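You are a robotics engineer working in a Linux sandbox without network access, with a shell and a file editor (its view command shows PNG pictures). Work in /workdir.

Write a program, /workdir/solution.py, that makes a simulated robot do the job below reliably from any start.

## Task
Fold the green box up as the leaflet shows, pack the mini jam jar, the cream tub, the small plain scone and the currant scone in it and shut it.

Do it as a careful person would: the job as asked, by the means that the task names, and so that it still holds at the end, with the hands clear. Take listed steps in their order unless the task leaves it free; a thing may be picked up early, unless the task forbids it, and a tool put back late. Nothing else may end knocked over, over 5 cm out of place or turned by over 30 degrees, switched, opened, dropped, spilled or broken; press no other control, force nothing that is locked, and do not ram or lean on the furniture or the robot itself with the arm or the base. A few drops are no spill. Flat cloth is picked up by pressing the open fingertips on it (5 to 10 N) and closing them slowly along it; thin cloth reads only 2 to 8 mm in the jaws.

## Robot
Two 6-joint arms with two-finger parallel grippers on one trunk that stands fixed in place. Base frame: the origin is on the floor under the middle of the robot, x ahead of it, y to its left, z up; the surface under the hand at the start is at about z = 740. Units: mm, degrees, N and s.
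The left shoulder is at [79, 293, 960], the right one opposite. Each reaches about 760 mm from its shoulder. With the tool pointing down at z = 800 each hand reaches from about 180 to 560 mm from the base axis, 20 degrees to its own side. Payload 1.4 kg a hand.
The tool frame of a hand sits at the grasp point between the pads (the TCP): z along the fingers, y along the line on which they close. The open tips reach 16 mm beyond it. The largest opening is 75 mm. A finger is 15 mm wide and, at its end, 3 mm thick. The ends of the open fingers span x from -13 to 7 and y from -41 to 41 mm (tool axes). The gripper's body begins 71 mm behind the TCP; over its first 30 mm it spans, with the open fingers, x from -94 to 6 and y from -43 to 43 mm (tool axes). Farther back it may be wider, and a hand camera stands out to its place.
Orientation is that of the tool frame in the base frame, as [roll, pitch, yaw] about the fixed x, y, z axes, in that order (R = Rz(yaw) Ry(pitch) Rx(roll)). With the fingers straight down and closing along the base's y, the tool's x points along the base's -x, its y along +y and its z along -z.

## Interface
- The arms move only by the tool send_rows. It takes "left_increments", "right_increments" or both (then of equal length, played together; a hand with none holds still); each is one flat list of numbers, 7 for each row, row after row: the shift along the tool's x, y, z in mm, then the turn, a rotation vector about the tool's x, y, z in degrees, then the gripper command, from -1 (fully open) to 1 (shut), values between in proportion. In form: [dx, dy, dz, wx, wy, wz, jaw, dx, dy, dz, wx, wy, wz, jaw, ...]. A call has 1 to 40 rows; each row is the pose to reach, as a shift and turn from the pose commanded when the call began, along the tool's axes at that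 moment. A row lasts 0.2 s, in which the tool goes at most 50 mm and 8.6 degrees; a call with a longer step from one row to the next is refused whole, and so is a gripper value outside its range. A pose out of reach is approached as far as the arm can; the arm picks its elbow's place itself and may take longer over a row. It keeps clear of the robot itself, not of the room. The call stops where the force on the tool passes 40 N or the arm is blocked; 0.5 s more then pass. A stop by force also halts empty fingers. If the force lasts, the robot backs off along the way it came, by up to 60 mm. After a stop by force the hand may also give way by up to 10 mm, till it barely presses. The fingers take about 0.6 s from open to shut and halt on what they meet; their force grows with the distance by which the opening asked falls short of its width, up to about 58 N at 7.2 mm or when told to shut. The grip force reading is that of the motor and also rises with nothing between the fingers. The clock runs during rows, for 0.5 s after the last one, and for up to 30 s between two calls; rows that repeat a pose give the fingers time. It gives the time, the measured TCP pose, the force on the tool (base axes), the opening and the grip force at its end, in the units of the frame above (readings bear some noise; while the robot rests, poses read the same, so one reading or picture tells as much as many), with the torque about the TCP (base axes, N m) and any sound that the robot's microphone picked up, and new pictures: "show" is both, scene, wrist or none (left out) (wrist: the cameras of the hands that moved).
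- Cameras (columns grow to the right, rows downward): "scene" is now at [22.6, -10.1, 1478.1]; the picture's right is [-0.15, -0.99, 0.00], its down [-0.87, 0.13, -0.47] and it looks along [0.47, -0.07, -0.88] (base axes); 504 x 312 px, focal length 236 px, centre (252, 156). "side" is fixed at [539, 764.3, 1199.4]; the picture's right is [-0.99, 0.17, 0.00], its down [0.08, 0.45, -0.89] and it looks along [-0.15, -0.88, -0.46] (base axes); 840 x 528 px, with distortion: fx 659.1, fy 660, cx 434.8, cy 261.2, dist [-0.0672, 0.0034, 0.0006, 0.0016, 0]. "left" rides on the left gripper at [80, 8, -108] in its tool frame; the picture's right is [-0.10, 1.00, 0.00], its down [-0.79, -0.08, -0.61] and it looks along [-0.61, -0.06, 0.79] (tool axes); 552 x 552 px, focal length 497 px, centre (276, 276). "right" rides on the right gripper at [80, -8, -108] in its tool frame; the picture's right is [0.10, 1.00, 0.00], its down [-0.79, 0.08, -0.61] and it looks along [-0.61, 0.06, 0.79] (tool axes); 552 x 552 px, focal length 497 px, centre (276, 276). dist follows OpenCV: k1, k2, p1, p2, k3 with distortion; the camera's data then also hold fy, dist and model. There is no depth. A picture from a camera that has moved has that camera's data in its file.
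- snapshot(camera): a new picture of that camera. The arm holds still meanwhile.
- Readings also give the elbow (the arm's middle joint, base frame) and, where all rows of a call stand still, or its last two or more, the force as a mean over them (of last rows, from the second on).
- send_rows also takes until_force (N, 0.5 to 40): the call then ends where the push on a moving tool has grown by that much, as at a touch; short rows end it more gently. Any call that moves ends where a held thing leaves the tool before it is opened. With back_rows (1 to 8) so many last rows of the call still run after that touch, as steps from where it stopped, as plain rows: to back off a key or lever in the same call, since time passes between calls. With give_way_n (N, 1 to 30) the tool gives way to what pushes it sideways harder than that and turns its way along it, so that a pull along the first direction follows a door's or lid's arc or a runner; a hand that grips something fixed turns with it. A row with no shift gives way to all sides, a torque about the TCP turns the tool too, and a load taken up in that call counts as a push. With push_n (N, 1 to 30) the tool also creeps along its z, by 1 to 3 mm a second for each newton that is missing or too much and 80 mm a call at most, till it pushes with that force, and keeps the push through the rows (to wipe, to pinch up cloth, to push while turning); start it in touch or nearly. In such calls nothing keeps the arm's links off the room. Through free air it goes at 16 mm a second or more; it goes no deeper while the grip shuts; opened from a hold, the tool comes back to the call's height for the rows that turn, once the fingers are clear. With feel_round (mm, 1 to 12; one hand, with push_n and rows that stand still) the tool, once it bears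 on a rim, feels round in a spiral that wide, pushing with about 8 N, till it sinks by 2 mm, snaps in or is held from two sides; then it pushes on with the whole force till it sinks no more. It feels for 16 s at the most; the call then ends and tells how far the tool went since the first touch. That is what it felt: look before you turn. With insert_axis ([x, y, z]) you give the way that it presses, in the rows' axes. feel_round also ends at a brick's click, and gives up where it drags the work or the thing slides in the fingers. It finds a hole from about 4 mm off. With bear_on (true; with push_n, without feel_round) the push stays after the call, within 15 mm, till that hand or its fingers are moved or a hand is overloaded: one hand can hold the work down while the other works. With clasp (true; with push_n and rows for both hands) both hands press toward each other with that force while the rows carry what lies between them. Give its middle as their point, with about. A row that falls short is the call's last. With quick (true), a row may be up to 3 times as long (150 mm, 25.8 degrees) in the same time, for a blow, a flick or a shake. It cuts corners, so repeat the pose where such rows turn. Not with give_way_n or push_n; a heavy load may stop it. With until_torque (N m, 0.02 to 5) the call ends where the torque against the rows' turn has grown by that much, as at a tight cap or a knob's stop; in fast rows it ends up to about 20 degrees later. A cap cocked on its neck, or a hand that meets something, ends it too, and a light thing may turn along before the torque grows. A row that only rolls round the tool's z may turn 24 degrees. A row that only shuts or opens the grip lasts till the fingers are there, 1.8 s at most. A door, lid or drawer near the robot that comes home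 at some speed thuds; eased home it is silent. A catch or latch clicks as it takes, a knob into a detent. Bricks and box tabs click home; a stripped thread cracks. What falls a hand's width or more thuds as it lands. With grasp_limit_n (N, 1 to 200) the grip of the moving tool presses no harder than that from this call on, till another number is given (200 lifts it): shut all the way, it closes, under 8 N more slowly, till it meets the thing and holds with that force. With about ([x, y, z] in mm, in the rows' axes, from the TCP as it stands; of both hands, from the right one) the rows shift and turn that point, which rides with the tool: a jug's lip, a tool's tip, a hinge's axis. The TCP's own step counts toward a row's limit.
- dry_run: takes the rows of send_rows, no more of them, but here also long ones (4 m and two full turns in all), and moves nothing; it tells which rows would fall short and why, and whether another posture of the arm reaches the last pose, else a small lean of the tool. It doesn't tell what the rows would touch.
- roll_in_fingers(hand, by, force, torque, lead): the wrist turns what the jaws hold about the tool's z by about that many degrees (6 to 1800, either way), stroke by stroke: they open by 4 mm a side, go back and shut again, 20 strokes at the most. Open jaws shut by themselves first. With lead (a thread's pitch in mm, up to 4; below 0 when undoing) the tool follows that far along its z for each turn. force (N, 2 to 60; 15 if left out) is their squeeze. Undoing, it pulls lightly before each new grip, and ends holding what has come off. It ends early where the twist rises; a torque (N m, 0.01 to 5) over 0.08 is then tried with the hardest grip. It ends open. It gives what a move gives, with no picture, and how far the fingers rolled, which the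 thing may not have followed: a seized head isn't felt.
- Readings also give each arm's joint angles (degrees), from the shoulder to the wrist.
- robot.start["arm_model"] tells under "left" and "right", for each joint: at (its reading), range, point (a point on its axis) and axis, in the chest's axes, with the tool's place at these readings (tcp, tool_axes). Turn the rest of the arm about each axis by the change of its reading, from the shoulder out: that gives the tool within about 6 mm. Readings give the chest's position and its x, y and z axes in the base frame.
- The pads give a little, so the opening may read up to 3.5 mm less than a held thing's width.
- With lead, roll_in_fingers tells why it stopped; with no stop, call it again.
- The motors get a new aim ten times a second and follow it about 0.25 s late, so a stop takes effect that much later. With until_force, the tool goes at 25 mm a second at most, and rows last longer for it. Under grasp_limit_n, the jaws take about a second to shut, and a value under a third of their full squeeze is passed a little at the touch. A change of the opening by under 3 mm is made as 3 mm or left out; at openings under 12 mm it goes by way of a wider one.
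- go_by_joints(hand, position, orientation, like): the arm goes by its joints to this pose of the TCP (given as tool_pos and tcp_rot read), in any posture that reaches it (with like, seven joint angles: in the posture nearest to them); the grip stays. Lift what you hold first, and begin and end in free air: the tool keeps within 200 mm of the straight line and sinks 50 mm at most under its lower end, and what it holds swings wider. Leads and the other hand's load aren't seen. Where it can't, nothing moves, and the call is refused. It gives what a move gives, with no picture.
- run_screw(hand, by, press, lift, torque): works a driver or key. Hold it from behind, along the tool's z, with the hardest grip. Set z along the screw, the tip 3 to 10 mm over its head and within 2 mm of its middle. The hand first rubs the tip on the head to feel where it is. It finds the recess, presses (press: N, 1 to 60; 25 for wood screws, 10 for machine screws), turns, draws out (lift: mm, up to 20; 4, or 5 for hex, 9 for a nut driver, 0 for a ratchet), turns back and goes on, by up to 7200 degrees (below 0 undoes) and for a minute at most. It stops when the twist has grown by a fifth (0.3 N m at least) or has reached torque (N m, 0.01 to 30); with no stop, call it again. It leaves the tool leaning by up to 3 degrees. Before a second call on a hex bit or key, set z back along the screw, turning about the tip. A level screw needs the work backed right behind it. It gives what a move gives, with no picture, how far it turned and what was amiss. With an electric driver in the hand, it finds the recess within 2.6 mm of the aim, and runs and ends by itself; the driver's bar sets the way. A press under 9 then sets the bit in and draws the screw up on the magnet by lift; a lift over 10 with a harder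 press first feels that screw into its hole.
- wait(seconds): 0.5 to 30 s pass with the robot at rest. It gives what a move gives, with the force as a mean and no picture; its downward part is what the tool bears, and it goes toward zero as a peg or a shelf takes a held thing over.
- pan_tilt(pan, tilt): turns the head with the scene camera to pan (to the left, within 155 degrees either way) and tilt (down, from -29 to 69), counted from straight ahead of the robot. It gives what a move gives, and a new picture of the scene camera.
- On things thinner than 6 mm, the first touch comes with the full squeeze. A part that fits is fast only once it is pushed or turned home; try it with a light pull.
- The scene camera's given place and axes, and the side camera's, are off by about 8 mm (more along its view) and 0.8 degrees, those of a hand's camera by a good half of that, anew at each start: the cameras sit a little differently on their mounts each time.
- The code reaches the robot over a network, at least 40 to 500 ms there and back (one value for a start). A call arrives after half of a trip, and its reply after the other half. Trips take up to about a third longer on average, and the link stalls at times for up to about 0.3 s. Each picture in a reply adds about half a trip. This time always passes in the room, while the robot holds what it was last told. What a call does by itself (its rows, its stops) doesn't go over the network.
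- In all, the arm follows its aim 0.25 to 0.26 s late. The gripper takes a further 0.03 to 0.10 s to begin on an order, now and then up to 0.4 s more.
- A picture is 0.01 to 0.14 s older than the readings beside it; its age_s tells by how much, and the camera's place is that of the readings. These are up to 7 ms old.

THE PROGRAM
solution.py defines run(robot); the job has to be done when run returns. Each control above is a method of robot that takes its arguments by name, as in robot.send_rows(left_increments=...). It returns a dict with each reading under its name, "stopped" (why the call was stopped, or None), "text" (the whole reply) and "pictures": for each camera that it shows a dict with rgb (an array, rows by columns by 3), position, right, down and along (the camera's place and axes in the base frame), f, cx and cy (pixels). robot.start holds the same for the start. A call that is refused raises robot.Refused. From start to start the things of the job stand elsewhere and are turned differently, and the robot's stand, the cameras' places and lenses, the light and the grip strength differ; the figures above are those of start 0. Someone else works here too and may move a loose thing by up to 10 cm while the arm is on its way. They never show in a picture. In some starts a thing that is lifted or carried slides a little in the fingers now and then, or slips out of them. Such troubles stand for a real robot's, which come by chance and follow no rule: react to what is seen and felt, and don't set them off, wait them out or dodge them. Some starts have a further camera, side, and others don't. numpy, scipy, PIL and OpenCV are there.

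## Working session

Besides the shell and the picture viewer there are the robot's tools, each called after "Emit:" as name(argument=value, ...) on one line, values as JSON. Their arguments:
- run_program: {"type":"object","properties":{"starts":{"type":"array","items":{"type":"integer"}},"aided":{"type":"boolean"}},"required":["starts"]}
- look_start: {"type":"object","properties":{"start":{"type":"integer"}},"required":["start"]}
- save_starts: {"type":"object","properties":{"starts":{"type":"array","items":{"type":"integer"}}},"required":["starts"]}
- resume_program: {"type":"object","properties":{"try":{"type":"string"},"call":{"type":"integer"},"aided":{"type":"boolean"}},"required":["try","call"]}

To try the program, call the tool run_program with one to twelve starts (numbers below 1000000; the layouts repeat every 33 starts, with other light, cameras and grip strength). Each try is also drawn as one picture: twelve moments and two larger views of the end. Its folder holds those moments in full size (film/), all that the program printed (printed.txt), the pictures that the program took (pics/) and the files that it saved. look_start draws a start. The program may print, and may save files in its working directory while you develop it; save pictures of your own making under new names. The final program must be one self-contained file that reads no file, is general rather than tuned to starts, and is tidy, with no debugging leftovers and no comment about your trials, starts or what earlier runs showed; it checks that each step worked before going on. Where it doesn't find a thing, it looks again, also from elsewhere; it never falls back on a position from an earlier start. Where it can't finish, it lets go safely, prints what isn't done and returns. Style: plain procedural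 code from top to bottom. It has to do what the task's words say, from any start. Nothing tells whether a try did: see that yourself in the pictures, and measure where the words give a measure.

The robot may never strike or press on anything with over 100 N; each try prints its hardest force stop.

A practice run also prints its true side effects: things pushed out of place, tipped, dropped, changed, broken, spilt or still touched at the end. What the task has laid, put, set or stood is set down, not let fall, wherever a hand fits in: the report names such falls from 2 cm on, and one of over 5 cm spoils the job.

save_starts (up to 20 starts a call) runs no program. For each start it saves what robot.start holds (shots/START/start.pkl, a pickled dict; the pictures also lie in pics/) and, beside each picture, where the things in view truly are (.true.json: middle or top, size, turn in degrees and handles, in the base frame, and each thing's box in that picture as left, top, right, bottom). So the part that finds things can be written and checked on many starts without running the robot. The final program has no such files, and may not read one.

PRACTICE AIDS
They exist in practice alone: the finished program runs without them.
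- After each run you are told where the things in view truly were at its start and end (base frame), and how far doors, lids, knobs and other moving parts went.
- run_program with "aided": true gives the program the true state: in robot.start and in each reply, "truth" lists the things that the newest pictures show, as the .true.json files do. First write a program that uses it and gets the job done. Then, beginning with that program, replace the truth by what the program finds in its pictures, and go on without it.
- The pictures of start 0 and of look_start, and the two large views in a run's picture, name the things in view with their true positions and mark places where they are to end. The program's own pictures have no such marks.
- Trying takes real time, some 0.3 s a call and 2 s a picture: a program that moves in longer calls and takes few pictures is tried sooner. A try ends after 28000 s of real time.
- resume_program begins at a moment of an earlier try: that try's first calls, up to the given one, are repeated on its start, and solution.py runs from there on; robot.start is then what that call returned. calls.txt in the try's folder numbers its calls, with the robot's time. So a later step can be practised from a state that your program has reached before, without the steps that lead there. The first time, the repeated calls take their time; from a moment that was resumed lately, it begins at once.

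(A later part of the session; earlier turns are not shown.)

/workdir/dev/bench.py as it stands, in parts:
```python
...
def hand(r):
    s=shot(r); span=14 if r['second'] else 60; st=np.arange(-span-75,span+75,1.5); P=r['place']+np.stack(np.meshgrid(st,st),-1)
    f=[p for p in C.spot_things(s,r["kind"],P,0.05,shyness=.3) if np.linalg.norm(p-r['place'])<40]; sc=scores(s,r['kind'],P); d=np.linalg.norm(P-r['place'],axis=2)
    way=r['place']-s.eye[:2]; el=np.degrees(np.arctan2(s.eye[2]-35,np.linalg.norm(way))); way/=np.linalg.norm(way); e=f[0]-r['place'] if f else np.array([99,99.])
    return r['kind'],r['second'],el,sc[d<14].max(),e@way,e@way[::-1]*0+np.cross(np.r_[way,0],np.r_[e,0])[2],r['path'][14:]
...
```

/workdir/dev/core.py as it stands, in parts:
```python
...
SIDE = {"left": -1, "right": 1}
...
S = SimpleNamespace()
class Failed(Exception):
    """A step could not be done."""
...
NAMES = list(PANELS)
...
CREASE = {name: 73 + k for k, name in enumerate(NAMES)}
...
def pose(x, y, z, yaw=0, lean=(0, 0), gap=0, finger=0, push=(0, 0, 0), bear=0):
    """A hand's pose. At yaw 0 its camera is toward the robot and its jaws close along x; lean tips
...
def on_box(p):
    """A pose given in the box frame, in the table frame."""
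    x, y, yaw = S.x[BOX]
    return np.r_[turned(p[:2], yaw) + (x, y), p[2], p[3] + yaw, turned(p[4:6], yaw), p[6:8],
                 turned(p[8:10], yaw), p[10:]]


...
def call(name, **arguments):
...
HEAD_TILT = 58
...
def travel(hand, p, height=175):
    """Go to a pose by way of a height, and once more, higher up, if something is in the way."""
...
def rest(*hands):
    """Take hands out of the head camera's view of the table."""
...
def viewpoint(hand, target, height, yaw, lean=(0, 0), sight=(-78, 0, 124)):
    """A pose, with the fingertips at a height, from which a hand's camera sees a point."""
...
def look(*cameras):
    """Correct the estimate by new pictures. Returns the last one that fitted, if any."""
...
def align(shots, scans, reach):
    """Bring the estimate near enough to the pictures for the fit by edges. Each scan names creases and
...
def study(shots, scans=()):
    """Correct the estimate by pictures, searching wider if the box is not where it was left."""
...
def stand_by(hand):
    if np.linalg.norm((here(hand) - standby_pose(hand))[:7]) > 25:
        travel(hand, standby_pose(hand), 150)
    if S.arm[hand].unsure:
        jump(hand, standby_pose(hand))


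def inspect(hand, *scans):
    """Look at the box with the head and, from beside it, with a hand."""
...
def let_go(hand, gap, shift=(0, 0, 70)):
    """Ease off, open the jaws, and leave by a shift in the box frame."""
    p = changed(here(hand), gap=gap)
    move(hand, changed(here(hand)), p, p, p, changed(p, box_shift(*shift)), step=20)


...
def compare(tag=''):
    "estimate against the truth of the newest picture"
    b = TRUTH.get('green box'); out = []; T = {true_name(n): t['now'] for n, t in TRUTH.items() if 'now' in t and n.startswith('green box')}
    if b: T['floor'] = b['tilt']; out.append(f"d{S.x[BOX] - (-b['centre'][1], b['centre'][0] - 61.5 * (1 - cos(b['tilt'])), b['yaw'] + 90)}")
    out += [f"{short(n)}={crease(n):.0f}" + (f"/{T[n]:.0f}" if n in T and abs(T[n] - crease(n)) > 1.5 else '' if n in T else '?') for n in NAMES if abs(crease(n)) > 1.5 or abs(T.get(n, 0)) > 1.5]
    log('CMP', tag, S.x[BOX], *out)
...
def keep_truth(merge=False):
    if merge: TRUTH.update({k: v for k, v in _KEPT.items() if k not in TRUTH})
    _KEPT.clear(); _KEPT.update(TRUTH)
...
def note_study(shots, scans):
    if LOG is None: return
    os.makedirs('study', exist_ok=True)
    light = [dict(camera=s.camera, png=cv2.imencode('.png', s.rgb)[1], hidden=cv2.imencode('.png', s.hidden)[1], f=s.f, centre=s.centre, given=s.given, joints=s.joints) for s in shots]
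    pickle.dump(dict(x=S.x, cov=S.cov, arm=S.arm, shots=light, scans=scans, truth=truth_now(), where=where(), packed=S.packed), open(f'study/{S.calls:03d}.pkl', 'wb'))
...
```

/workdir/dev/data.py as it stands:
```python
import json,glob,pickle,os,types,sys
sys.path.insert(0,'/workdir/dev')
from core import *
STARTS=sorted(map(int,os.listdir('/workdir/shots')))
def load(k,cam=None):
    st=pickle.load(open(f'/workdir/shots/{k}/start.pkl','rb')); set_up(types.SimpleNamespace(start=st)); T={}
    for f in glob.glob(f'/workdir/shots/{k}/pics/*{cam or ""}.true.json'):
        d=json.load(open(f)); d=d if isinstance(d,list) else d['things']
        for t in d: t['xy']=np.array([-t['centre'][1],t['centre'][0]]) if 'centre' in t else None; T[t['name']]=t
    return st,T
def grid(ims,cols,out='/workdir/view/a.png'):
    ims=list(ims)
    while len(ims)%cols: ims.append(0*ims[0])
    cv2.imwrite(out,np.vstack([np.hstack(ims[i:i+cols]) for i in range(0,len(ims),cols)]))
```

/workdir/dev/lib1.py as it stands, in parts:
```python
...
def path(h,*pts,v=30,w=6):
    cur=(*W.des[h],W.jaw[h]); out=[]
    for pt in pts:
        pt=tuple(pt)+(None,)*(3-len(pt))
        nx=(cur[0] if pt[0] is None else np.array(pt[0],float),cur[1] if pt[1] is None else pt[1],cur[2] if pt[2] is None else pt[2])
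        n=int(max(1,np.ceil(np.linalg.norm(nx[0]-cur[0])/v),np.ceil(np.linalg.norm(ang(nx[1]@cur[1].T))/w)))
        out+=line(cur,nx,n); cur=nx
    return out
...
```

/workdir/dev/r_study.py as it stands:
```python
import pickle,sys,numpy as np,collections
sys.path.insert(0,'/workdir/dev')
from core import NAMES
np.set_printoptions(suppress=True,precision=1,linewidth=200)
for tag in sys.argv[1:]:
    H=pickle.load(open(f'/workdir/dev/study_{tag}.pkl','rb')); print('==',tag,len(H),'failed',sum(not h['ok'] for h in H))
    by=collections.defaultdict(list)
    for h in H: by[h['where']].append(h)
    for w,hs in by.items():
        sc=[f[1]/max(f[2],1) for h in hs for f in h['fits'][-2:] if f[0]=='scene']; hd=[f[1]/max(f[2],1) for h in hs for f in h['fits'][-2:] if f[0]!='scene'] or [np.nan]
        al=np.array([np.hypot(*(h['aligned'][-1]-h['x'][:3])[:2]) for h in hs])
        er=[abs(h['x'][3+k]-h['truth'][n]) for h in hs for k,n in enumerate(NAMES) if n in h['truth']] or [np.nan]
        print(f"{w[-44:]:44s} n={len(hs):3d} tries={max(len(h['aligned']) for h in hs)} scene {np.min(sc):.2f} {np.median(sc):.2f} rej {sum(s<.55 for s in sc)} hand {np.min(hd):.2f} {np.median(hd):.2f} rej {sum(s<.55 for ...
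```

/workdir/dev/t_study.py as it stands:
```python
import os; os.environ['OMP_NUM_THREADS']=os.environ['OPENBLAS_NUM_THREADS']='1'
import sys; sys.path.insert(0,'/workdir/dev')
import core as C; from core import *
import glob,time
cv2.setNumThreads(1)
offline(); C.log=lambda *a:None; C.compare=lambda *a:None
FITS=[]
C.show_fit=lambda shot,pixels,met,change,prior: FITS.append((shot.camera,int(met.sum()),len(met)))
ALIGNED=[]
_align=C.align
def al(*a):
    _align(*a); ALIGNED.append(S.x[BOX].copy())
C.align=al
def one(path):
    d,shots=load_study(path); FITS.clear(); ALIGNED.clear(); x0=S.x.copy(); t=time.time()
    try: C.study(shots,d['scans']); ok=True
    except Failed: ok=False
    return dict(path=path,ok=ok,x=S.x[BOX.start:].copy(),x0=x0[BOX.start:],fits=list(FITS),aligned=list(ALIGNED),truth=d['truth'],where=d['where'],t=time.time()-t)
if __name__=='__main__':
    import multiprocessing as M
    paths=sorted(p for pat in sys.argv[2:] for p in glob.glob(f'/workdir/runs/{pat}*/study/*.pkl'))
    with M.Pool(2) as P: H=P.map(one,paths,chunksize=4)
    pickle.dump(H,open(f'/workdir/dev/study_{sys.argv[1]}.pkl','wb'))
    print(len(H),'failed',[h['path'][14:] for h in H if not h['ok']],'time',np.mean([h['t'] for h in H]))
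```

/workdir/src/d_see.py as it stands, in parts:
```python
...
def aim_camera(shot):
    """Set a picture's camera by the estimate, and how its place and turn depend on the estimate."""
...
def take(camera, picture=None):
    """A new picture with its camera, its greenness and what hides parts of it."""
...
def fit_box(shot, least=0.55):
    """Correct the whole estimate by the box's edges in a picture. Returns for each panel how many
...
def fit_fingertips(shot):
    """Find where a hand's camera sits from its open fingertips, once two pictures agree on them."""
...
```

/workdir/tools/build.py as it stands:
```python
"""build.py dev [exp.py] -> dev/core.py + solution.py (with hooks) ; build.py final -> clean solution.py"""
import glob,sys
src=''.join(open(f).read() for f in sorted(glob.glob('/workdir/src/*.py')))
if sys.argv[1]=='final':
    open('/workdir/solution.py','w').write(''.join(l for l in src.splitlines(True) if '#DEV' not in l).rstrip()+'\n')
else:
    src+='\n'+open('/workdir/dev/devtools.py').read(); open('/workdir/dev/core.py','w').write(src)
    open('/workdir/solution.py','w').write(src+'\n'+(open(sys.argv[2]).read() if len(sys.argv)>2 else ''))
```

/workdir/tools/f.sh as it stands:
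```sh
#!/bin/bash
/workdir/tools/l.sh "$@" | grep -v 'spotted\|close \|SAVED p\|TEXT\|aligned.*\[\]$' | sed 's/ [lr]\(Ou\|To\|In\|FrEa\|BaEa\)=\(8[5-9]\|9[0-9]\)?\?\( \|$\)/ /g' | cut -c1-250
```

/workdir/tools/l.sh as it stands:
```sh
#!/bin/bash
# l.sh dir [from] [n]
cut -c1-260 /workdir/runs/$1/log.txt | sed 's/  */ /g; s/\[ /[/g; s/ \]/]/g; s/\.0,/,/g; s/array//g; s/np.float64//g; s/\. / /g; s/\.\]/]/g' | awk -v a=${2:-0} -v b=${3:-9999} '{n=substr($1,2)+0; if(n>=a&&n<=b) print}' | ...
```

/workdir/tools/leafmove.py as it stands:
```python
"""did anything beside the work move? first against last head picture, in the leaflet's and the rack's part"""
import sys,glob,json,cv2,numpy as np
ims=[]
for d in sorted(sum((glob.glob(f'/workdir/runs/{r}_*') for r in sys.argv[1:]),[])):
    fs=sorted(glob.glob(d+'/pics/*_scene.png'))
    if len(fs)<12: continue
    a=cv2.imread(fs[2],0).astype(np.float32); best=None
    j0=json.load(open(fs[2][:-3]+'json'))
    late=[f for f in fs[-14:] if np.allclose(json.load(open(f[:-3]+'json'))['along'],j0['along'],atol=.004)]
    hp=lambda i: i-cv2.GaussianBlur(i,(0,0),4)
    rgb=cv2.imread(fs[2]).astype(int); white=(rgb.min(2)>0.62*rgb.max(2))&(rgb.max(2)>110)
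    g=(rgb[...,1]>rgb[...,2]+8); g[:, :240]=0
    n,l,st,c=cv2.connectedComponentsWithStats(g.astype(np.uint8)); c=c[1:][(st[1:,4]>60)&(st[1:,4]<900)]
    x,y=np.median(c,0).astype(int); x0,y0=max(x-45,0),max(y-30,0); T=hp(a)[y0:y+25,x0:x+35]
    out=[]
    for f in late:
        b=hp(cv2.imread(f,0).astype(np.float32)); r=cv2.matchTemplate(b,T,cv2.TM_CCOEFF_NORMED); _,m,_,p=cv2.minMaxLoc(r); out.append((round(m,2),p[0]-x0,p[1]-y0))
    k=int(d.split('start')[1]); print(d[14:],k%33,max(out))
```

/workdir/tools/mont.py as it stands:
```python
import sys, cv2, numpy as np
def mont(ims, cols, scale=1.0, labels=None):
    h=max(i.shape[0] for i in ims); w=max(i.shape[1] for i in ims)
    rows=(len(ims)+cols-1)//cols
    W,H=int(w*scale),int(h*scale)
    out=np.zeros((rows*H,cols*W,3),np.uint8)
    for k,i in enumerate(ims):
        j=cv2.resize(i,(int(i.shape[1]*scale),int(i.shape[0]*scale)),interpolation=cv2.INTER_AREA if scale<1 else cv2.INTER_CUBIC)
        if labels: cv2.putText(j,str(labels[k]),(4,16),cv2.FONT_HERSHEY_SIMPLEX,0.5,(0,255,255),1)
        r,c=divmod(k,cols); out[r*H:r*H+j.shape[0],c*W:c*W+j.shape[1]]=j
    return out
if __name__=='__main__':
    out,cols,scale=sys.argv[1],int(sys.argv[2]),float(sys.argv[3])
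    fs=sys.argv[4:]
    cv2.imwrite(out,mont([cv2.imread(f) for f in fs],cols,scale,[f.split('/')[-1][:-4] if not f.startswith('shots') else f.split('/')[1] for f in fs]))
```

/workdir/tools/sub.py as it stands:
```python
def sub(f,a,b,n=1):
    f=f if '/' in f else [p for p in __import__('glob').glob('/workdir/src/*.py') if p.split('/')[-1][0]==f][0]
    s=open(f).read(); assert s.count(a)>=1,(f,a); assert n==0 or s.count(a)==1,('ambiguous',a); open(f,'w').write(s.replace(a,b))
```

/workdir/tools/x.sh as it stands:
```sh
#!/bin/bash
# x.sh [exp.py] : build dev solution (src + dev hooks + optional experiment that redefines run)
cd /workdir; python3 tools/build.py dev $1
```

```bash
cd /workdir && python3 - <<'EOF'
import sys; sys.path.insert(0,'tools')
from sub import sub
sub('f','''HEAD_TILT = 58

''','''HEAD_TILT, HEAD_PANS = 58, (0, 18, -18)

''')
sub('f','''def look(*cameras):
    """Correct the estimate by new pictures. Returns the last one that fitted, if any."""
    fitted = None
    for camera in cameras:
        shot = take(camera)
        if camera != "scene" and not S.arm[camera].mounted:
            fit_fingertips(shot)
        fitted = shot if fit_box(shot) else fitted
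    compare()  #DEV
    return fitted


def look_from(hand, point, height, yaw, lean=(0, 0), over=130):
    """Look at a point of the box with a hand's camera. The yaw is for the right hand."""
    s = SIDE[hand]
    p = viewpoint(hand, on_box(pose(*point))[:3], height, s * yaw, np.multiply(lean, (s, 1)))
    if p is None:
        return None
    travel(hand, p, max(over, height))
    return look(hand)


def locate_blank():
    """Find the flat blank with the head camera."""
    rest()
    for _ in range(3):
        shot = take("scene")
''','''def head_shot(pan):
    """A picture by the head camera, which is turned aside for it if a pan is given."""
    if pan:
        call("pan_tilt", pan=pan, tilt=HEAD_TILT)
    shot = take("scene")
    if pan:
        call("pan_tilt", pan=0, tilt=HEAD_TILT)
    return shot


def look_from(hand, point, height, yaw, lean):
    """Correct the estimate by a hand's look at a point of the blank. The yaw is for the right hand.
    Returns whether the picture fitted."""
    s = SIDE[hand]
    p = viewpoint(hand, on_box(pose(*point))[:3], height, s * yaw, np.multiply(lean, (s, 1)))
    if p is None:
        return False
    travel(hand, p, max(130, height))
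    shot = take(hand)
    if not S.arm[hand].mounted:
        fit_fingertips(shot)
    return fit_box(shot)


def locate_blank():
    """Find the flat blank with the head camera."""
    rest()
    for pan in HEAD_PANS:
        shot = head_shot(pan)
''')
sub('f','''            if sum(shot is not None for shot in seen) > 1:
''','''            compare()  #DEV
            if sum(seen) > 1:
''')
sub('d','''def fit_box(shot, least=0.55):
    """Correct the whole estimate by the box's edges in a picture. Returns for each panel how many
    of its edge points were met and how many should show, or None where the picture does not fit."""''','''def fit_box(shot):
    """Correct the whole estimate by the box's edges in a picture. Returns whether the picture fits."""''')
sub('d','''    if met.sum() < max(15, least * len(met)):
        aim_camera(shot)
        return None''','''    if met.sum() < max(15, 0.55 * len(met)):
        aim_camera(shot)
        return False''')
sub('d','''    return {name: (met[panels == k].sum(), (panels == k).sum()) for k, name in enumerate(NAMES)}''','''    return True''')
sub('g','''    """Correct the estimate by pictures, searching wider if the box is not where it was left."""
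    before = S.x.copy(), S.cov.copy()
    note_study(shots, scans)  #DEV
    for reach in (15, 60, 120):
        S.x, S.cov = before[0].copy(), before[1].copy()
        align(shots, scans, reach)
        fitted = False
        for shot in shots:
            aim_camera(shot)
            fitted = bool(fit_box(shot, 0.55)) or fitted
        if fitted:
            compare()  #DEV
            return
    raise Failed("the box is not to be made out")


def glance(*scans):
    study([take("scene")], scans)
''','''    """Correct the estimate by pictures, searching wider if the box is not where it was left.
    Returns whether any of them fits."""
    before = S.x.copy(), S.cov.copy()
    note_study(shots, scans)  #DEV
    for reach in (15, 60, 120, 0):
        align(shots, scans, reach)
        fitted = False
        for shot in shots:
            aim_camera(shot)
            fitted = fit_box(shot) or fitted
        if fitted:
            compare()  #DEV
            return True
        S.x, S.cov = before[0].copy(), before[1].copy()
    return False


def glance(*scans, hands=()):
    """Look at the box with the head and with any hands that stand by. Returns the head's picture."""
    for pan in HEAD_PANS:
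        shots = [head_shot(pan)]
        keep_truth()  #DEV
        shots += [take(hand) for hand in hands]
        keep_truth(True)  #DEV
        if study(shots, scans):
            return shots[0]
    raise Failed("the box is not to be made out")
''')
sub('g','''    stand_by(hand)
    shots = [take("scene")]
    keep_truth()  #DEV
    shots.append(take(hand))
    keep_truth(True)  #DEV
    study(shots, scans)
''','''    stand_by(hand)
    glance(*scans, hands=[hand])
''')
sub('g','''        let_go("left", 40, (-20, 0, 90))
        inspect("left")
''','''        let_go("left", 40, (-20, 0, 90))
        inspect("left", ("left outer", 25, 70))
''')
sub('g','''    let_go("right", 36, (0, -10, 70))
    inspect("right")
''','''    let_go("right", 36, (0, -10, 70))
    inspect("right", ("right outer", 25, 70))
''')
sub('h','''    shot = take("scene")
    study([shot])
''','''    shot = glance()
''')
EOF
grep -n "look(\|fit_box(" src/*.py | cut -c1-150
sed -i 's/try: C.study(shots,d\[.scans.\]); ok=True/try: ok=C.study(shots,d["scans"] or ([("right outer",25,70)] if 30<crease("right outer")<60 and crease("left outer")>80 else [("left outer",25,70)] if "stand_back" in d["where"] else []))/' dev/t_study.py
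tools/x.sh; python3 dev/t_study.py wb2 099 100 101; python3 dev/r_study.py wb2 | grep "lock_sides\|stand_back\|=="
```

```text
src/d_see.py:174:def fit_box(shot):
src/f_carry.py:86:    return fit_box(shot)
src/f_carry.py:97:            fit_box(shot)
src/g_fold.py:85:            fitted = fit_box(shot) or fitted
509 failed [] time 0.23400872676452156
== wb2 509 failed 0
fold_box/lock_sides                          n= 42 tries=1 scene 0.89 0.96 rej 0 hand 0.46 0.64 rej 2 align-err 3.4 12.0 crease-err max 9
fold_box/stand_back_wall                     n=  6 tries=1 scene 0.89 0.96 rej 0 hand 0.85 0.92 rej 0 align-err 3.8 4.5 crease-err max 12
```

```bash
cd /workdir && sed -n 1,60p dev/bench.py; sed -n 1,40p dev/t_find.py
```

```text
"""bench.py [override.py] [hand] [scene] : margins of the thing detector on recorded pictures"""
import os; os.environ['OMP_NUM_THREADS']=os.environ['OPENBLAS_NUM_THREADS']='1'
import sys,pickle,types; sys.path.insert(0,'/workdir/dev')
import core as C, data
from core import *
SHOW[0]=False; np.set_printoptions(precision=2)
for a in sys.argv[1:]:
    if a.endswith('.py'): exec(open(a).read(),C.__dict__)
R=pickle.load(open('/workdir/dev/looks.pkl','rb'))
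def shot(r):
    s=types.SimpleNamespace(**r); s.rgb=cv2.imread(r['path'])[...,::-1]; s.hidden=np.unpackbits(r['hidden'],axis=1)[:,:s.rgb.shape[1]]; C.add_colours(s); return s
def scores(s,kind,places):
    fit,cl=C.thing_scores(s,kind,places); return fit-(0.8 if s.camera=='scene' else 0.3)*cl
def hand(r):
    s=shot(r); span=14 if r['second'] else 60; st=np.arange(-span-75,span+75,1.5); P=r['place']+np.stack(np.meshgrid(st,st),-1)
    f=[p for p in C.spot_things(s,r["kind"],P,0.05,shyness=.3) if np.linalg.norm(p-r['place'])<40]; sc=scores(s,r['kind'],P); d=np.linalg.norm(P-r['place'],axis=2)
    way=r['place']-s.eye[:2]; el=np.degrees(np.arctan2(s.eye[2]-35,np.linalg.norm(way))); way/=np.linalg.norm(way); e=f[0]-r['place'] if f else np.array([99,99.])
    return r['kind'],r['second'],el,sc[d<14].max(),e@way,e@way[::-1]*0+np.cross(np.r_[way,0],np.r_[e,0])[2],r['path'][14:]
def scene(k):
    if isinstance(k,dict): s=shot(k); T=[(THINGS[n],p) for n,p in k['things'].items()]; tag=k['path'][14:].replace('/pics','')[:-10]
    else:
        st,T=data.load(k); s=C.take('scene',st['pictures']['scene']); T=[(kind,t['xy']) for n,t in T.items() for kind in KINDS if kind in n]; tag=k
    out=[]
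    for kind in os.environ.get('K','jar tub scone').split():
        sc=scores(s,kind,TABLE)
        for p in [p for kk,p in T if kk==kind]:
            d=np.linalg.norm(TABLE-p,axis=2); px=project(s,np.array([[*(p+o),30] for o in ((0,0),(25,0),(-25,0),(0,25),(0,-25))]))
            if sample(s.hidden,px,1).max()==0: out.append((kind,True,float(sc[d<30].max()),tag))
            sc[d<(55 if '097_' in str(tag) else 45)]=0
        out.append((kind,False,float(sc.max()),(tag,*TABLE[np.unravel_index(sc.argmax(),sc.shape)].astype(int).tolist())))
    return out
if __name__=='__main__':
    import multiprocessing as M
    with M.Pool(2) as Pl:
        if 'hand' in sys.argv:
            H=Pl.map(hand,[r for r in R if r['camera']!='scene'])
            for kind in KINDS:
                for second,lo,hi in ((False,0,91),(True,38,91),(True,0,38)):
                    h=[x for x in H if x[0]==kind and x[1]==second and lo<x[2]<=hi]
                    if not h: continue
                    a=np.array([x[2:6] for x in h]); w=min(h,key=lambda x:x[3])
                    print(f'{kind:5} {"2nd" if second else "1st"} n={len(h):3} el {a[:,0].min():.0f}-{a[:,0].max():.0f} score',np.percentile(a[:,1],(0,10,50)).round(2),'along',np.percentile(a[:,2],(0,10,50,90,100)).round(1),'across',np.percentile(a[:,3],(0,50,100)).round(1),w[-1])
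        if 'scene' in sys.argv:
            for name,ks in (('runs',[r for r in R if r['camera']=='scene']),('shots',data.STARTS)):
                O=sum(Pl.map(scene,ks),[])
                for kind in os.environ.get('K','jar tub scone').split():
                    print(name,kind,'true',[(round(o[2],2),o[3]) for o in sorted((o for o in O if o[:2]==(kind,True)),key=lambda o:o[2])[:4]],'\n      false',[(round(o[2],2),o[3]) for o in sorted((o for o in O if o[:2]==(kind,False)),key=lambda o:-o[2])[:3]])
from data import *
import time
SHOW[0]=False; ims=[]; R={k:[] for k in KINDS}; W={k:[] for k in KINDS}
for k in STARTS:
    st,T=load(k); sh=take('scene',st['pictures']['scene']); t0=time.time()
    sc,b=find_blank(sh); tb=T['green box']; e=np.r_[b[:2]-tb['xy'],wrap(b[2]-tb['yaw']-90)]
    if sc<.5 or abs(e[:2]).max()>30 or abs(e[2])>4: print(k,'blank',round(sc,2),e)
    S.x[BOX]=b; S.things={}
    for kind in KINDS:
        s=thing_scores(sh,kind,TABLE); tr=[t['xy'] for n,t in T.items() if kind in n]
        for p in tr:
            d=np.linalg.norm(TABLE-p,axis=2); px=project(sh,np.array([[*(p+o),30] for o in ((0,0),(25,0),(-25,0),(0,25),(0,-25))]))
            if sample(sh.hidden,px,1).max()==0: R[kind].append((round(s[d<30].max(),2),k))
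            s[d<45]=0; S.things[len(S.things)]=p
        i=np.unravel_index(s.argmax(),s.shape); W[kind].append((round(s.max(),2),k,*TABLE[i]))
    map_room(sh)
    if k<33:
        px=project(sh,np.dstack([TABLE,0*TABLE[...,0]])).astype(np.float32); im=cv2.remap(sh.rgb[...,::-1].copy(),px[...,0],px[...,1],1)
        im[S.floor_room==0]//=2; im[S.air_room==0,2]=200; im=im[::-1].copy(); cv2.putText(im,str(k),(5,15),0,.5,(0,255,255)); ims.append(cv2.resize(im,None,fx=.8,fy=.8))
for kind in KINDS: print(kind,len(R[kind]),'\n true',[(float(a),b) for a,b in sorted(R[kind])[:6]],'\n false',[tuple(map(float,w)) for w in sorted(W[kind])[-5:]])
print(time.time()-t0); grid(ims,6)
```

```bash
cd /workdir && timeout 560 python3 dev/bench.py hand scene 2>&1 | cut -c1-230
```

```text
jar   1st n= 92 el 49-71 score [0.84 0.94 0.97] along [-9.7 -1.2  0.9  2.   4. ] across [-2.2  1.1  5.9] 096_start380/pics/097_right.png
jar   2nd n= 44 el 39-50 score [-0.12  0.79  0.88] along [ -4.6  -2.5  -0.3   4.5 120.5] across [-138.1    0.8    4.2] 096_start387/pics/363_right.png
jar   2nd n= 48 el 19-38 score [-0.14  0.65  0.76] along [-14.   -2.7   0.4   4.1 123.8] across [-95.5  -0.2   2.1] 099_start400/pics/363_right.png
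tub   1st n= 70 el 44-72 score [0.84 0.89 0.94] along [-5.9 -1.3 -0.1  1.2  2.4] across [-1.4  1.3  7.1] 100_start425/pics/141_right.png
tub   2nd n= 42 el 38-46 score [-0.07  0.79  0.86] along [-5.6 -2.2 -0.8  2.  47.6] across [-131.7    1.5    5.6] 092_start347/pics/064_right.png
tub   2nd n= 28 el 18-35 score [0.57 0.64 0.74] along [-4.6 -2.4 -0.2  1.8  6.2] across [-1.3  0.8  3.1] 093_start336/pics/382_right.png
scone 1st n=167 el 34-71 score [0.59 0.67 0.75] along [-4.9 -2.4 -0.   1.8  5.9] across [-5.  -0.3  5.1] 093_start343/pics/096_left.png
scone 2nd n= 70 el 39-44 score [-0.05  0.57  0.64] along [ -5.4  -1.6   1.1   3.2 112.1] across [-83.9   0.4   4.3] 100_start378/pics/407_left.png
scone 2nd n= 89 el 13-38 score [-0.05  0.5   0.63] along [ -7.4  -2.1   2.1   7.1 123. ] across [-124.8   -0.2    4.7] 092_start352/pics/357_left.png
runs jar true [(0.63, '096_start380/076'), (0.64, '096_start380/036'), (0.64, '092_start347/038'), (0.66, '099_start413/037')] 
      false [(0.37, ('093_start334/047', -688, 360)), (0.36, ('093_start334/085', -688, 360)), (0.32, ('096_start390/078', -648, 396))]
runs tub true [(0.55, '092_start359/068'), (0.55, '092_start359/042'), (0.56, '099_start425/039'), (0.56, '099_start425/080')] 
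      false [(0.0, ('093_start342/039', 672, 120)), (0.0, ('093_start330/078', -472, 172)), (0.0, ('096_start377/039', -676, 116))]
runs scone true [(0.42, '092_start339/080'), (0.42, '092_start353/044'), (0.44, '092_start353/081'), (0.45, '100_start999/057')] 
      false [(0.34, ('093_start338/041', -672, 284)), (0.33, ('100_start425/043', -260, 280)), (0.32, ('093_start338/081', -672, 284))]
shots jar true [(0.67, 83), (0.68, 2000), (0.69, 97), (0.72, 20)] 
      false [(0.48, (29, -648, 480)), (0.39, (2000, -592, 536)), (0.26, (999, 412, 460))]
shots tub true [(0.53, 29), (0.56, 2011), (0.56, 2013), (0.58, 61)] 
      false [(0.19, (105, 320, 372)), (0.18, (97, 436, 472)), (0.16, (2, 392, 492))]
shots scone true [(0.5, 81), (0.51, 114), (0.52, 75), (0.55, 83)] 
      false [(0.66, (48, -684, 108)), (0.63, (21, -680, 240)), (0.46, (72, -480, 420))]
```

```bash
cd /workdir && python3 tools/leafmove.py 101; grep -c . runs/101_start430/calls.txt; grep "dragged" runs/101_start430/log.txt | wc -l; grep "dragged\|park " runs/101_start458/log.txt | cut -c1-110; tools/f.sh 101_start450 176 190 | cut -c1-200; tools/f.sh 101_start458 117 126 | cut -c1-250
```

```text
101_start417 21 (1.0, np.int64(0), np.int64(0))
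101_start425 29 (0.51, np.int64(0), np.int64(0))
101_start430 1 (0.99, np.int64(0), np.int64(0))
101_start440 11 (0.98, np.int64(0), np.int64(0))
101_start450 21 (0.99, np.int64(0), np.int64(0))
101_start458 29 (0.29, np.int64(17), np.int64(9))
527
11
#46 park jar [320. 364.] 5.0 22
#60 park first scone [-544.  640.] 32.0 42
#75 park second scone [-16. 364.] 45.0 22
#90 park second scone [392. 436.] 23.0 22
#104 park tub [416. 328.] 49.0 47
#116 dragged [-202.5  479.5   43.5] -> [-259.9  495.1   30.2]
#124 dragged [-247.7  501.1   30.6] -> [-269.1  438.7   17.1]
#135 dragged [-263.6  470.2   20.5] -> [-267.7  418.1   10.3]
#142 dragged [-268.3  423.1    8.2] -> [-254.1  374.5   -0.9]
#149 dragged [-258.5  389.5   -0.2] -> [-240.  350.  -10.]
#206 dragged [-240.   352.8  -12.3] -> [-240.  395.    0.]
#213 dragged [-240.2  380.1   -1.8] -> [-240.  395.    0.]
#176 sweep 58 lag -2.9 force 4.8 [36.1 -85.9 41.6]
#177 sweep 74 lag -1.9 force 5.2 [36 -74.6 46.9]
#178 sweep 89 lag -4.3 force 5.7 [35.9 -59.8 49.6]
#179 sweep 108 lag -2.9 force 5.9 [36.1 -46 47.4]
#180 sweep 124 lag -1.6 force 6.2 [36.2 -34.8 41.5]
#181 sweep 139 lag 1.6 force 6.3 [36.1 -28 35.3]
#182 EXTRA {'stopped in row 2 (left hand)': 'the force on the tool passed its limit at 40 N (the readings are from after the stop); the commanded pose is now the measured one'}
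#182 STOP fold_front_wall/sweep stopped in row 2 (left hand): the force on the tool passed its limit at 40 N (the readings are from after the stop); the commanded pose is now the measured one []
#184 sweep 150 lag 1.6 force 8.0 [34.7 -19.8 29.7]
#185 sweep 161 lag 6.0 force 9.7 [34.4 -17.3 25.1]
#186 sweep 165 lag 2.7 force 11 [34.3 -14.7 19]
#118 CMP [-247.7 501.1 30.6] d[-10.7 7.1 0.6]
#119 pair [([-381., 423., 3., 0., -20., -25]), ([-232., 605., 3., 0., 48., -54])]
#121 EXTRA {'stopped in row 5 (right hand)': 'the arm was blocked (hand on something outside); the commanded pose is now the measured one'}
#121 STOP bring_blank/drag stopped in row 5 (right hand): the arm was blocked (hand on something outside); the commanded pose is now the measured one []
#122 EXTRA {'stopped in row 16 (right hand)': 'the arm was blocked (hand on something outside); the commanded pose is now the measured one'}
#122 STOP bring_blank/drag stopped in row 16 (right hand): the arm was blocked (hand on something outside); the commanded pose is now the measured one []
#124 dragged [-247.7 501.1 30.6] -> [-269.1 438.7 17.1]
```

```bash
cd /workdir && ls runs/101_start458/pics/*scene.png | sed 's/.*\///' | tr '\n' ' ' | cut -c1-600; echo; tools/leafwhen.py 101_start458 2>&1 | tail -20 || python3 tools/leafwhen.py 101_start458 | tail; cat tools/leafwhen.py | head -20; cat runs/101_start458/printed.txt
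```

```text
000_scene.png 003_scene.png 004_scene.png 019_scene.png 038_scene.png 039_scene.png 040_scene.png 041_scene.png 048_scene.png 066_scene.png 084_scene.png 102_scene.png 119_scene.png 137_scene.png 144_scene.png 145_scene.png 158_scene.png 159_scene.png 166_scene.png 167_scene.png 174_scene.png 175_scene.png 182_scene.png 183_scene.png 196_scene.png 210_scene.png 211_scene.png 216_scene.png 223_scene.png 230_scene.png 234_scene.png 235_scene.png 241_scene.png 242_scene.png 248_scene.png 256_scene.png 263_scene.png 287_scene.png 295_scene.png 301_scene.png 308_scene.png 317_scene.png 326_scene.pn

bash: line 528: tools/leafwhen.py: Permission denied
import sys,glob,json,cv2,numpy as np
rows=[]
for d in sys.argv[1:]:
    d='/workdir/runs/'+d; fs=sorted(glob.glob(d+'/pics/*_scene.png'))[2:]
    hp=lambda i: i-cv2.GaussianBlur(i,(0,0),4)
    rgb=cv2.imread(fs[0]).astype(int); g=(rgb[...,1]>rgb[...,2]+8); g[:, :240]=0
    n,l,st,c=cv2.connectedComponentsWithStats(g.astype(np.uint8)); c=c[1:][(st[1:,4]>60)&(st[1:,4]<900)]
    x,y=np.median(c,0).astype(int); x0,y0=max(x-45,0),max(y-30,0); cut=lambda f: hp(cv2.imread(f,0).astype(np.float32))[y0:y+25,x0:x+35]
    T=cut(fs[0]); sc=[float(cv2.matchTemplate(cut(f),T,cv2.TM_CCOEFF_NORMED)[0,0]) for f in fs]
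    top=np.maximum.accumulate(sc[::-1])[::-1]; ks=[k for k in range(1,len(fs)) if top[k]<top[k-1]-0.03 and k<len(fs)-3]
    print(d[14:],[(fs[k-1][-13:-10],fs[k][-13:-10],round(top[k],2)) for k in ks])
    if ks: k=max(ks,key=lambda k:top[k-1]-top[k]); rows.append(np.hstack([cv2.imread(fs[j])[20:260,100:] for j in (0,k-1,k,-1)]))
cv2.imwrite('/workdir/view/a.png',np.vstack(rows))
```

```bash
cd /workdir && python3 tools/leafwhen.py 101_start458; P=runs/101_start458/pics; rm -f view/a.png; python3 tools/mont.py view/a.png 3 1 $P/003_scene.png $P/144_scene.png $P/158_scene.png $P/230_scene.png $P/248_scene.png $P/308_scene.png $(ls $P/*scene.png | tail -32 | head -1) $(ls $P/*scene.png | tail -24 | head -1) $(ls $P/*scene.png | tail -1)
```

```text
101_start458 [('137', '144', np.float64(0.96)), ('263', '287', np.float64(0.51)), ('344', '348', np.float64(0.06)), ('431', '434', np.float64(-0.01))]
```

View /workdir/view/a.png

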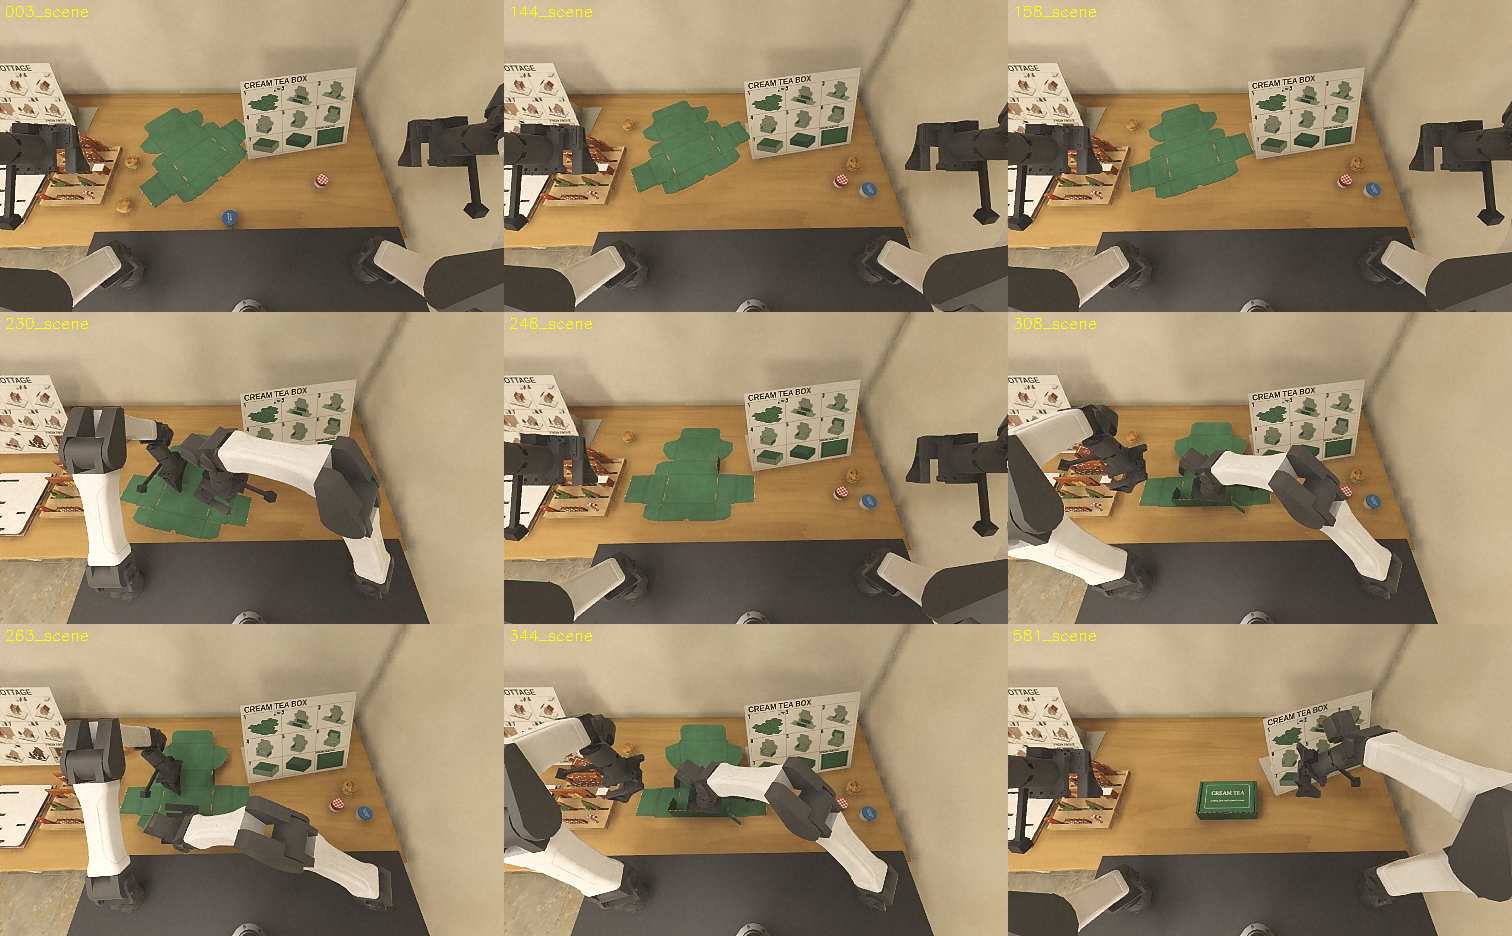

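```bash
cd /workdir && tools/x.sh && python3 dev/sim.py all 3 2>&1 | tail -3
```

```text
    raise self._value
AttributeError: 'types.SimpleNamespace' object has no attribute 'camera'
```

```bash
cd /workdir && cat dev/sim.py | cut -c1-220 | head -70
```

```text
"""kinematic stand-in: sim.py [ready|all] layouts... ; oracle vision, checks clearances of every row"""
import sys; sys.path.insert(0,'/workdir/dev')
import pickle,types,traceback,os,time
os.environ['OMP_NUM_THREADS']=os.environ['OPENBLAS_NUM_THREADS']='1'
import numpy as np, core as C, world
from core import *
L=pickle.load(open('/workdir/dev/layouts.pkl','rb'))
MAPS=pickle.load(open('/workdir/dev/maps.pkl','rb')); LEAF=pickle.load(open('/workdir/dev/leaf.pkl','rb'))
EYE=np.array([10,22,738.]); W=types.SimpleNamespace(); VERB=os.environ.get('V')
SKIP={'where','bend','plan_rows','move','move_both','<dictcomp>','<listcomp>','<genexpr>','plan','flag','check','nearest_joints','note_bend','<lambda>'}
def where():
    f=[f.name for f in traceback.extract_stack() if f.name not in SKIP]; return '/'.join(f[-2:])
def flag(kind,v,extra=''):
    k=(kind,where())
    if k not in W.flags or v<W.flags[k][0]: W.flags[k]=(round(v),extra)
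def leaf_gap(P): return np.minimum(easel(P,W.leaf),easel(P,np.array([W.stand[0]-505,W.stand[1]+165,0.])))
def easel(P,q):
    l=np.c_[turned(P[:,:2]-q[:2],-q[2]),P[:,2]]; f=np.c_[l[:,0],l[:,1]*sin(32.5)+l[:,2]*cos(32.5),l[:,1]*cos(32.5)-l[:,2]*sin(32.5)]
    d=lambda p,hi: np.linalg.norm(np.maximum(np.maximum(-p,p-hi),0),axis=1)-np.maximum(np.minimum(p,hi-p)[:,:2].min(1),0)*(np.maximum(-p,p-hi)[:,2]<1)
    return np.minimum(d(l,np.array([420,190,3])),d(f,np.array([420,297,3])))
_map=C.map_room
def map_room(shot):
    _map(shot); S.__dict__.update(MAPS.get(W.k,{}))
def call(name,**kw):
    S.calls+=1; W.rows+=len(kw.get('left_increments',kw.get('right_increments',[])))//7
    for h in HANDS:
        g=S.arm[h].goal[6]
        if g<1:
            near=[n for n,p in W.things.items() if np.linalg.norm(p-S.arm[h].goal[:2])<20 and S.arm[h].goal[2]<25]
            if near and W.gap[h]>50: W.held[h]=near[0]
        else: W.held[h]=None
        if W.held[h]: W.things[W.held[h]]=S.arm[h].goal[:2].copy()
        W.gap[h]=g; S.reply[h+'_finger_gap']=45 if W.held[h] else max(g,2)
    S.reply['heard']='click'
    return dict(stopped=None,text='',pictures={'scene':None})
_plan=C.plan_rows
def plan(hand,poses,step,spin):
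    rows=_plan(hand,poses,step,spin); o=OTHER[hand]; so=body_spheres(o,S.arm[o].joints,S.arm[o].goal[6]); w=where()
    both=w.endswith(('rest','drag')); cloud=panel_cloud(S.x)[::3] if w.endswith(('travel','rest','bring')) and crease('back')>5 else None
    for r in rows[::2]+rows[-1:]:
        p=r[1]; sp=body_spheres(hand,r[2],45 if W.held[hand] else p[6]); at=p[:6].round().tolist()
        if W.held[hand]: sp=np.r_[[[*p[:2],p[2]+9,24]],sp]
        v=platform_room(sp)
        if v<8: flag('platform',v,at)
        v=clear_arms(sp,so)
        if v<10 and not both: flag('arms',v,at)
        for n,(lo,hi) in W.boxes.items():
            v=(np.linalg.norm(np.maximum(np.maximum(lo-sp[:,:3],sp[:,:3]-hi),0),axis=1)-sp[:,3]).min()
            if v<(15 if n=='wall' else 6): flag(n.split()[0],v,(n,at))
        v=(leaf_gap(sp)-sp[:,3]).min()
        if v<10: flag('leaflet',v,at)
        for n,q in W.things.items():
            if n==W.held[hand] or np.linalg.norm(q-p[:2])<30 and ('pick' in w or 'grip' in w or 'set_' in w or 'pack_next' in w): continue
            v=(np.hypot(np.maximum(np.linalg.norm(sp[:,:2]-q,axis=1)-25,0),np.maximum(sp[:,2]-42,0))-sp[:,3]).min()
            if v<3 and n not in S.packed: flag('thing',v,(n,q.round().tolist(),at))
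        if cloud is not None and np.linalg.norm(p[:3]-poses[-1][:3])>25 and np.linalg.norm(p[:3]-S.arm[hand].goal[:3])>25:
            v=(np.linalg.norm(sp[:-7,None,:3]-cloud,axis=2)-sp[:-7,3:]).min()
            if v<3: flag('card',v,(to_box(p[:3]).round().tolist()))
    if crease('back')>5 or crease('right back ear')>50:
        c=panel_cloud(S.x); v=leaf_gap(c).min()
        if v<12: flag('box-leaflet',v,S.x[BOX].round().tolist())
    return rows
def bend(h,p,miss):
    b=np.linalg.norm(miss[3:6])/0.3
    if b>2 and not where().endswith(('travel','rest')) or b>25: flag('bend',-b,(h,p[:6].round().tolist()))
def plan_view(shot,places,z):
    w=world.wood(W.stand,EYE,places); return types.SimpleNamespace(wood=w,seen=np.ones_like(w),card=np.zeros_like(w),busy=np.zeros_like(w))
def take(*a,**k): return types.SimpleNamespace(eye=EYE)
def locate_blank(): C.rest(); W.box[2]=wrap(W.box[2]); S.x[BOX]=W.box; return take()
def find_things(names): C.rest(); S.things.update({n:W.things[n]+W.rng.normal(0,3,2) for n in names})
```

```bash
cd /workdir && sed -n 70,110p dev/sim.py | cut -c1-260
```

```text
def find_things(names): C.rest(); S.things.update({n:W.things[n]+W.rng.normal(0,3,2) for n in names})
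_drag=C.drag
def drag(goal):
    _drag(goal); new=W.box+(goal-S.x[BOX])*W.rng.uniform(0.7,1.2,2)[[0,0,1]]+W.rng.normal(0,1,3)*(3,3,1); W.drags+=1
    for t in np.linspace(0,1,5):
        b=W.box+(new-W.box)*t; pts=turned(OUTLINE,b[2])+b[:2]
        for n,q in W.things.items():
            v=np.linalg.norm(pts-q,axis=1).min()-25
            if v<3: flag('blank-thing',v,n)
        v=leaf_gap(np.c_[pts,0*pts[:,0]+1.5]).min()
        if v<8 and t>0: flag('blank-leaflet',v,b.round().tolist())
        for n,(lo,hi) in W.boxes.items():
            v=np.linalg.norm(np.maximum(np.maximum(lo[:2]-pts,pts-hi[:2]),0),axis=1).min()
            if v<5 and t>0 and lo[2]==0: flag('blank-'+n.split()[0],v,b.round().tolist())

    W.box=new
_park=C.park
def park(name,barred): W.parks+=1; _park(name,barred)
def study(shots,scans=()):
    if crease('right back ear')==10: S.x[CREASE['right back ear']]=11
def log(*a):
    if VERB: print(*a)
    if a[0]=='site': W.site=[tuple(v.astype(int).tolist()) for v in a[1].values()]
    if a[0]=='strokes': W.site.append(a[1])
    if a[0]=='pair' and np.linalg.norm((a[1][0]-a[1][1])[:2])<230: flag('pair',np.linalg.norm((a[1][0]-a[1][1])[:2]),(W.box.round(),a[1]))
C.__dict__.update(map_room=map_room,call=call,plan_rows=plan,note_bend=bend,plan_view=plan_view,take=take,locate_blank=locate_blank,find_things=find_things,spot_all=lambda s,p,names:(S.things.update({n:W.things[n]+W.rng.normal(0,3,2) for n in names}),[])[1],dr
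    look=lambda *c:True,spot_closely=lambda h,n,*a:W.things[n].copy(),still_there=lambda *a:True,tip=lambda h:S.arm[h].goal[:3],state=lambda *a:0,peek=lambda *a:0,save=lambda n:0,note_move=lambda p:0,note_room=lambda *a:0,compare=lambda *a:0,
    filled=lambda slot:(C.rest(),True)[1],note_failure=lambda:0)
def start(k,seed=0):
    st=dict(pickle.load(open(f'/workdir/shots/{k%33}/start.pkl','rb'))); set_up(types.SimpleNamespace(start=st)); l=L[k%33]; W.rng=np.random.default_rng(k*100+seed)
    for h in HANDS: S.x[ARM[h]:ARM[h]+6]=W.rng.normal(0,1,6)*(.3,.3,.3,1.3,1.5,2.5)+(0,0,0,-2.5,0,0)
    W.stand,W.box,W.things=l['stand'],l['box'].astype(float),{n:p.astype(float) for n,p in l['things'].items()}
    W.boxes={n:(np.array(a),np.array(b)) for n,(a,b) in world.boxes(W.stand).items() if 'leaf' not in n}; W.k=k%33; W.leaf=LEAF.get(k%33,np.array([200,640,0.])); W.flags={}; W.held=dict.fromkeys(HANDS); W.gap=dict.fromkeys(HANDS,75); W.drags=W.parks=W.rows=0; 
def show(k,err=''):
    print(k,'site',W.site,'drags',W.drags,'parks',W.parks,'rows',W.rows,'calls',S.calls,err)
    for (kind,w),(v,e) in W.flags.items(): print('   ',kind,w,v,str(e).replace('.0',''))
def one(k,mode):
    start(k); err=''
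    try:
        C.get_ready()
        if mode=='all': C.fold_box(); C.pack(); C.shut()
```

```bash
cd /workdir && python3 - <<'EOF'
s=open('dev/sim.py').read()
s=s.replace("S.x[CREASE['right back ear']]=11\n","S.x[CREASE['right back ear']]=11\n    return True\n")
s=s.replace("    look=lambda *c:True,","    fit_box=lambda *c:True,fit_fingertips=lambda s:0,keep_truth=lambda *a:0,")
open('dev/sim.py','w').write(s)
EOF
python3 dev/sim.py all 3 2>&1 | tail -8 | cut -c1-200
```

```text
3 site [(0, 388, 0), (-70, 388, 0), (-70, 400, 0), (-70, 400, 0), [38, 47]] drags 3 parks 2 rows 2924 calls 310 
```

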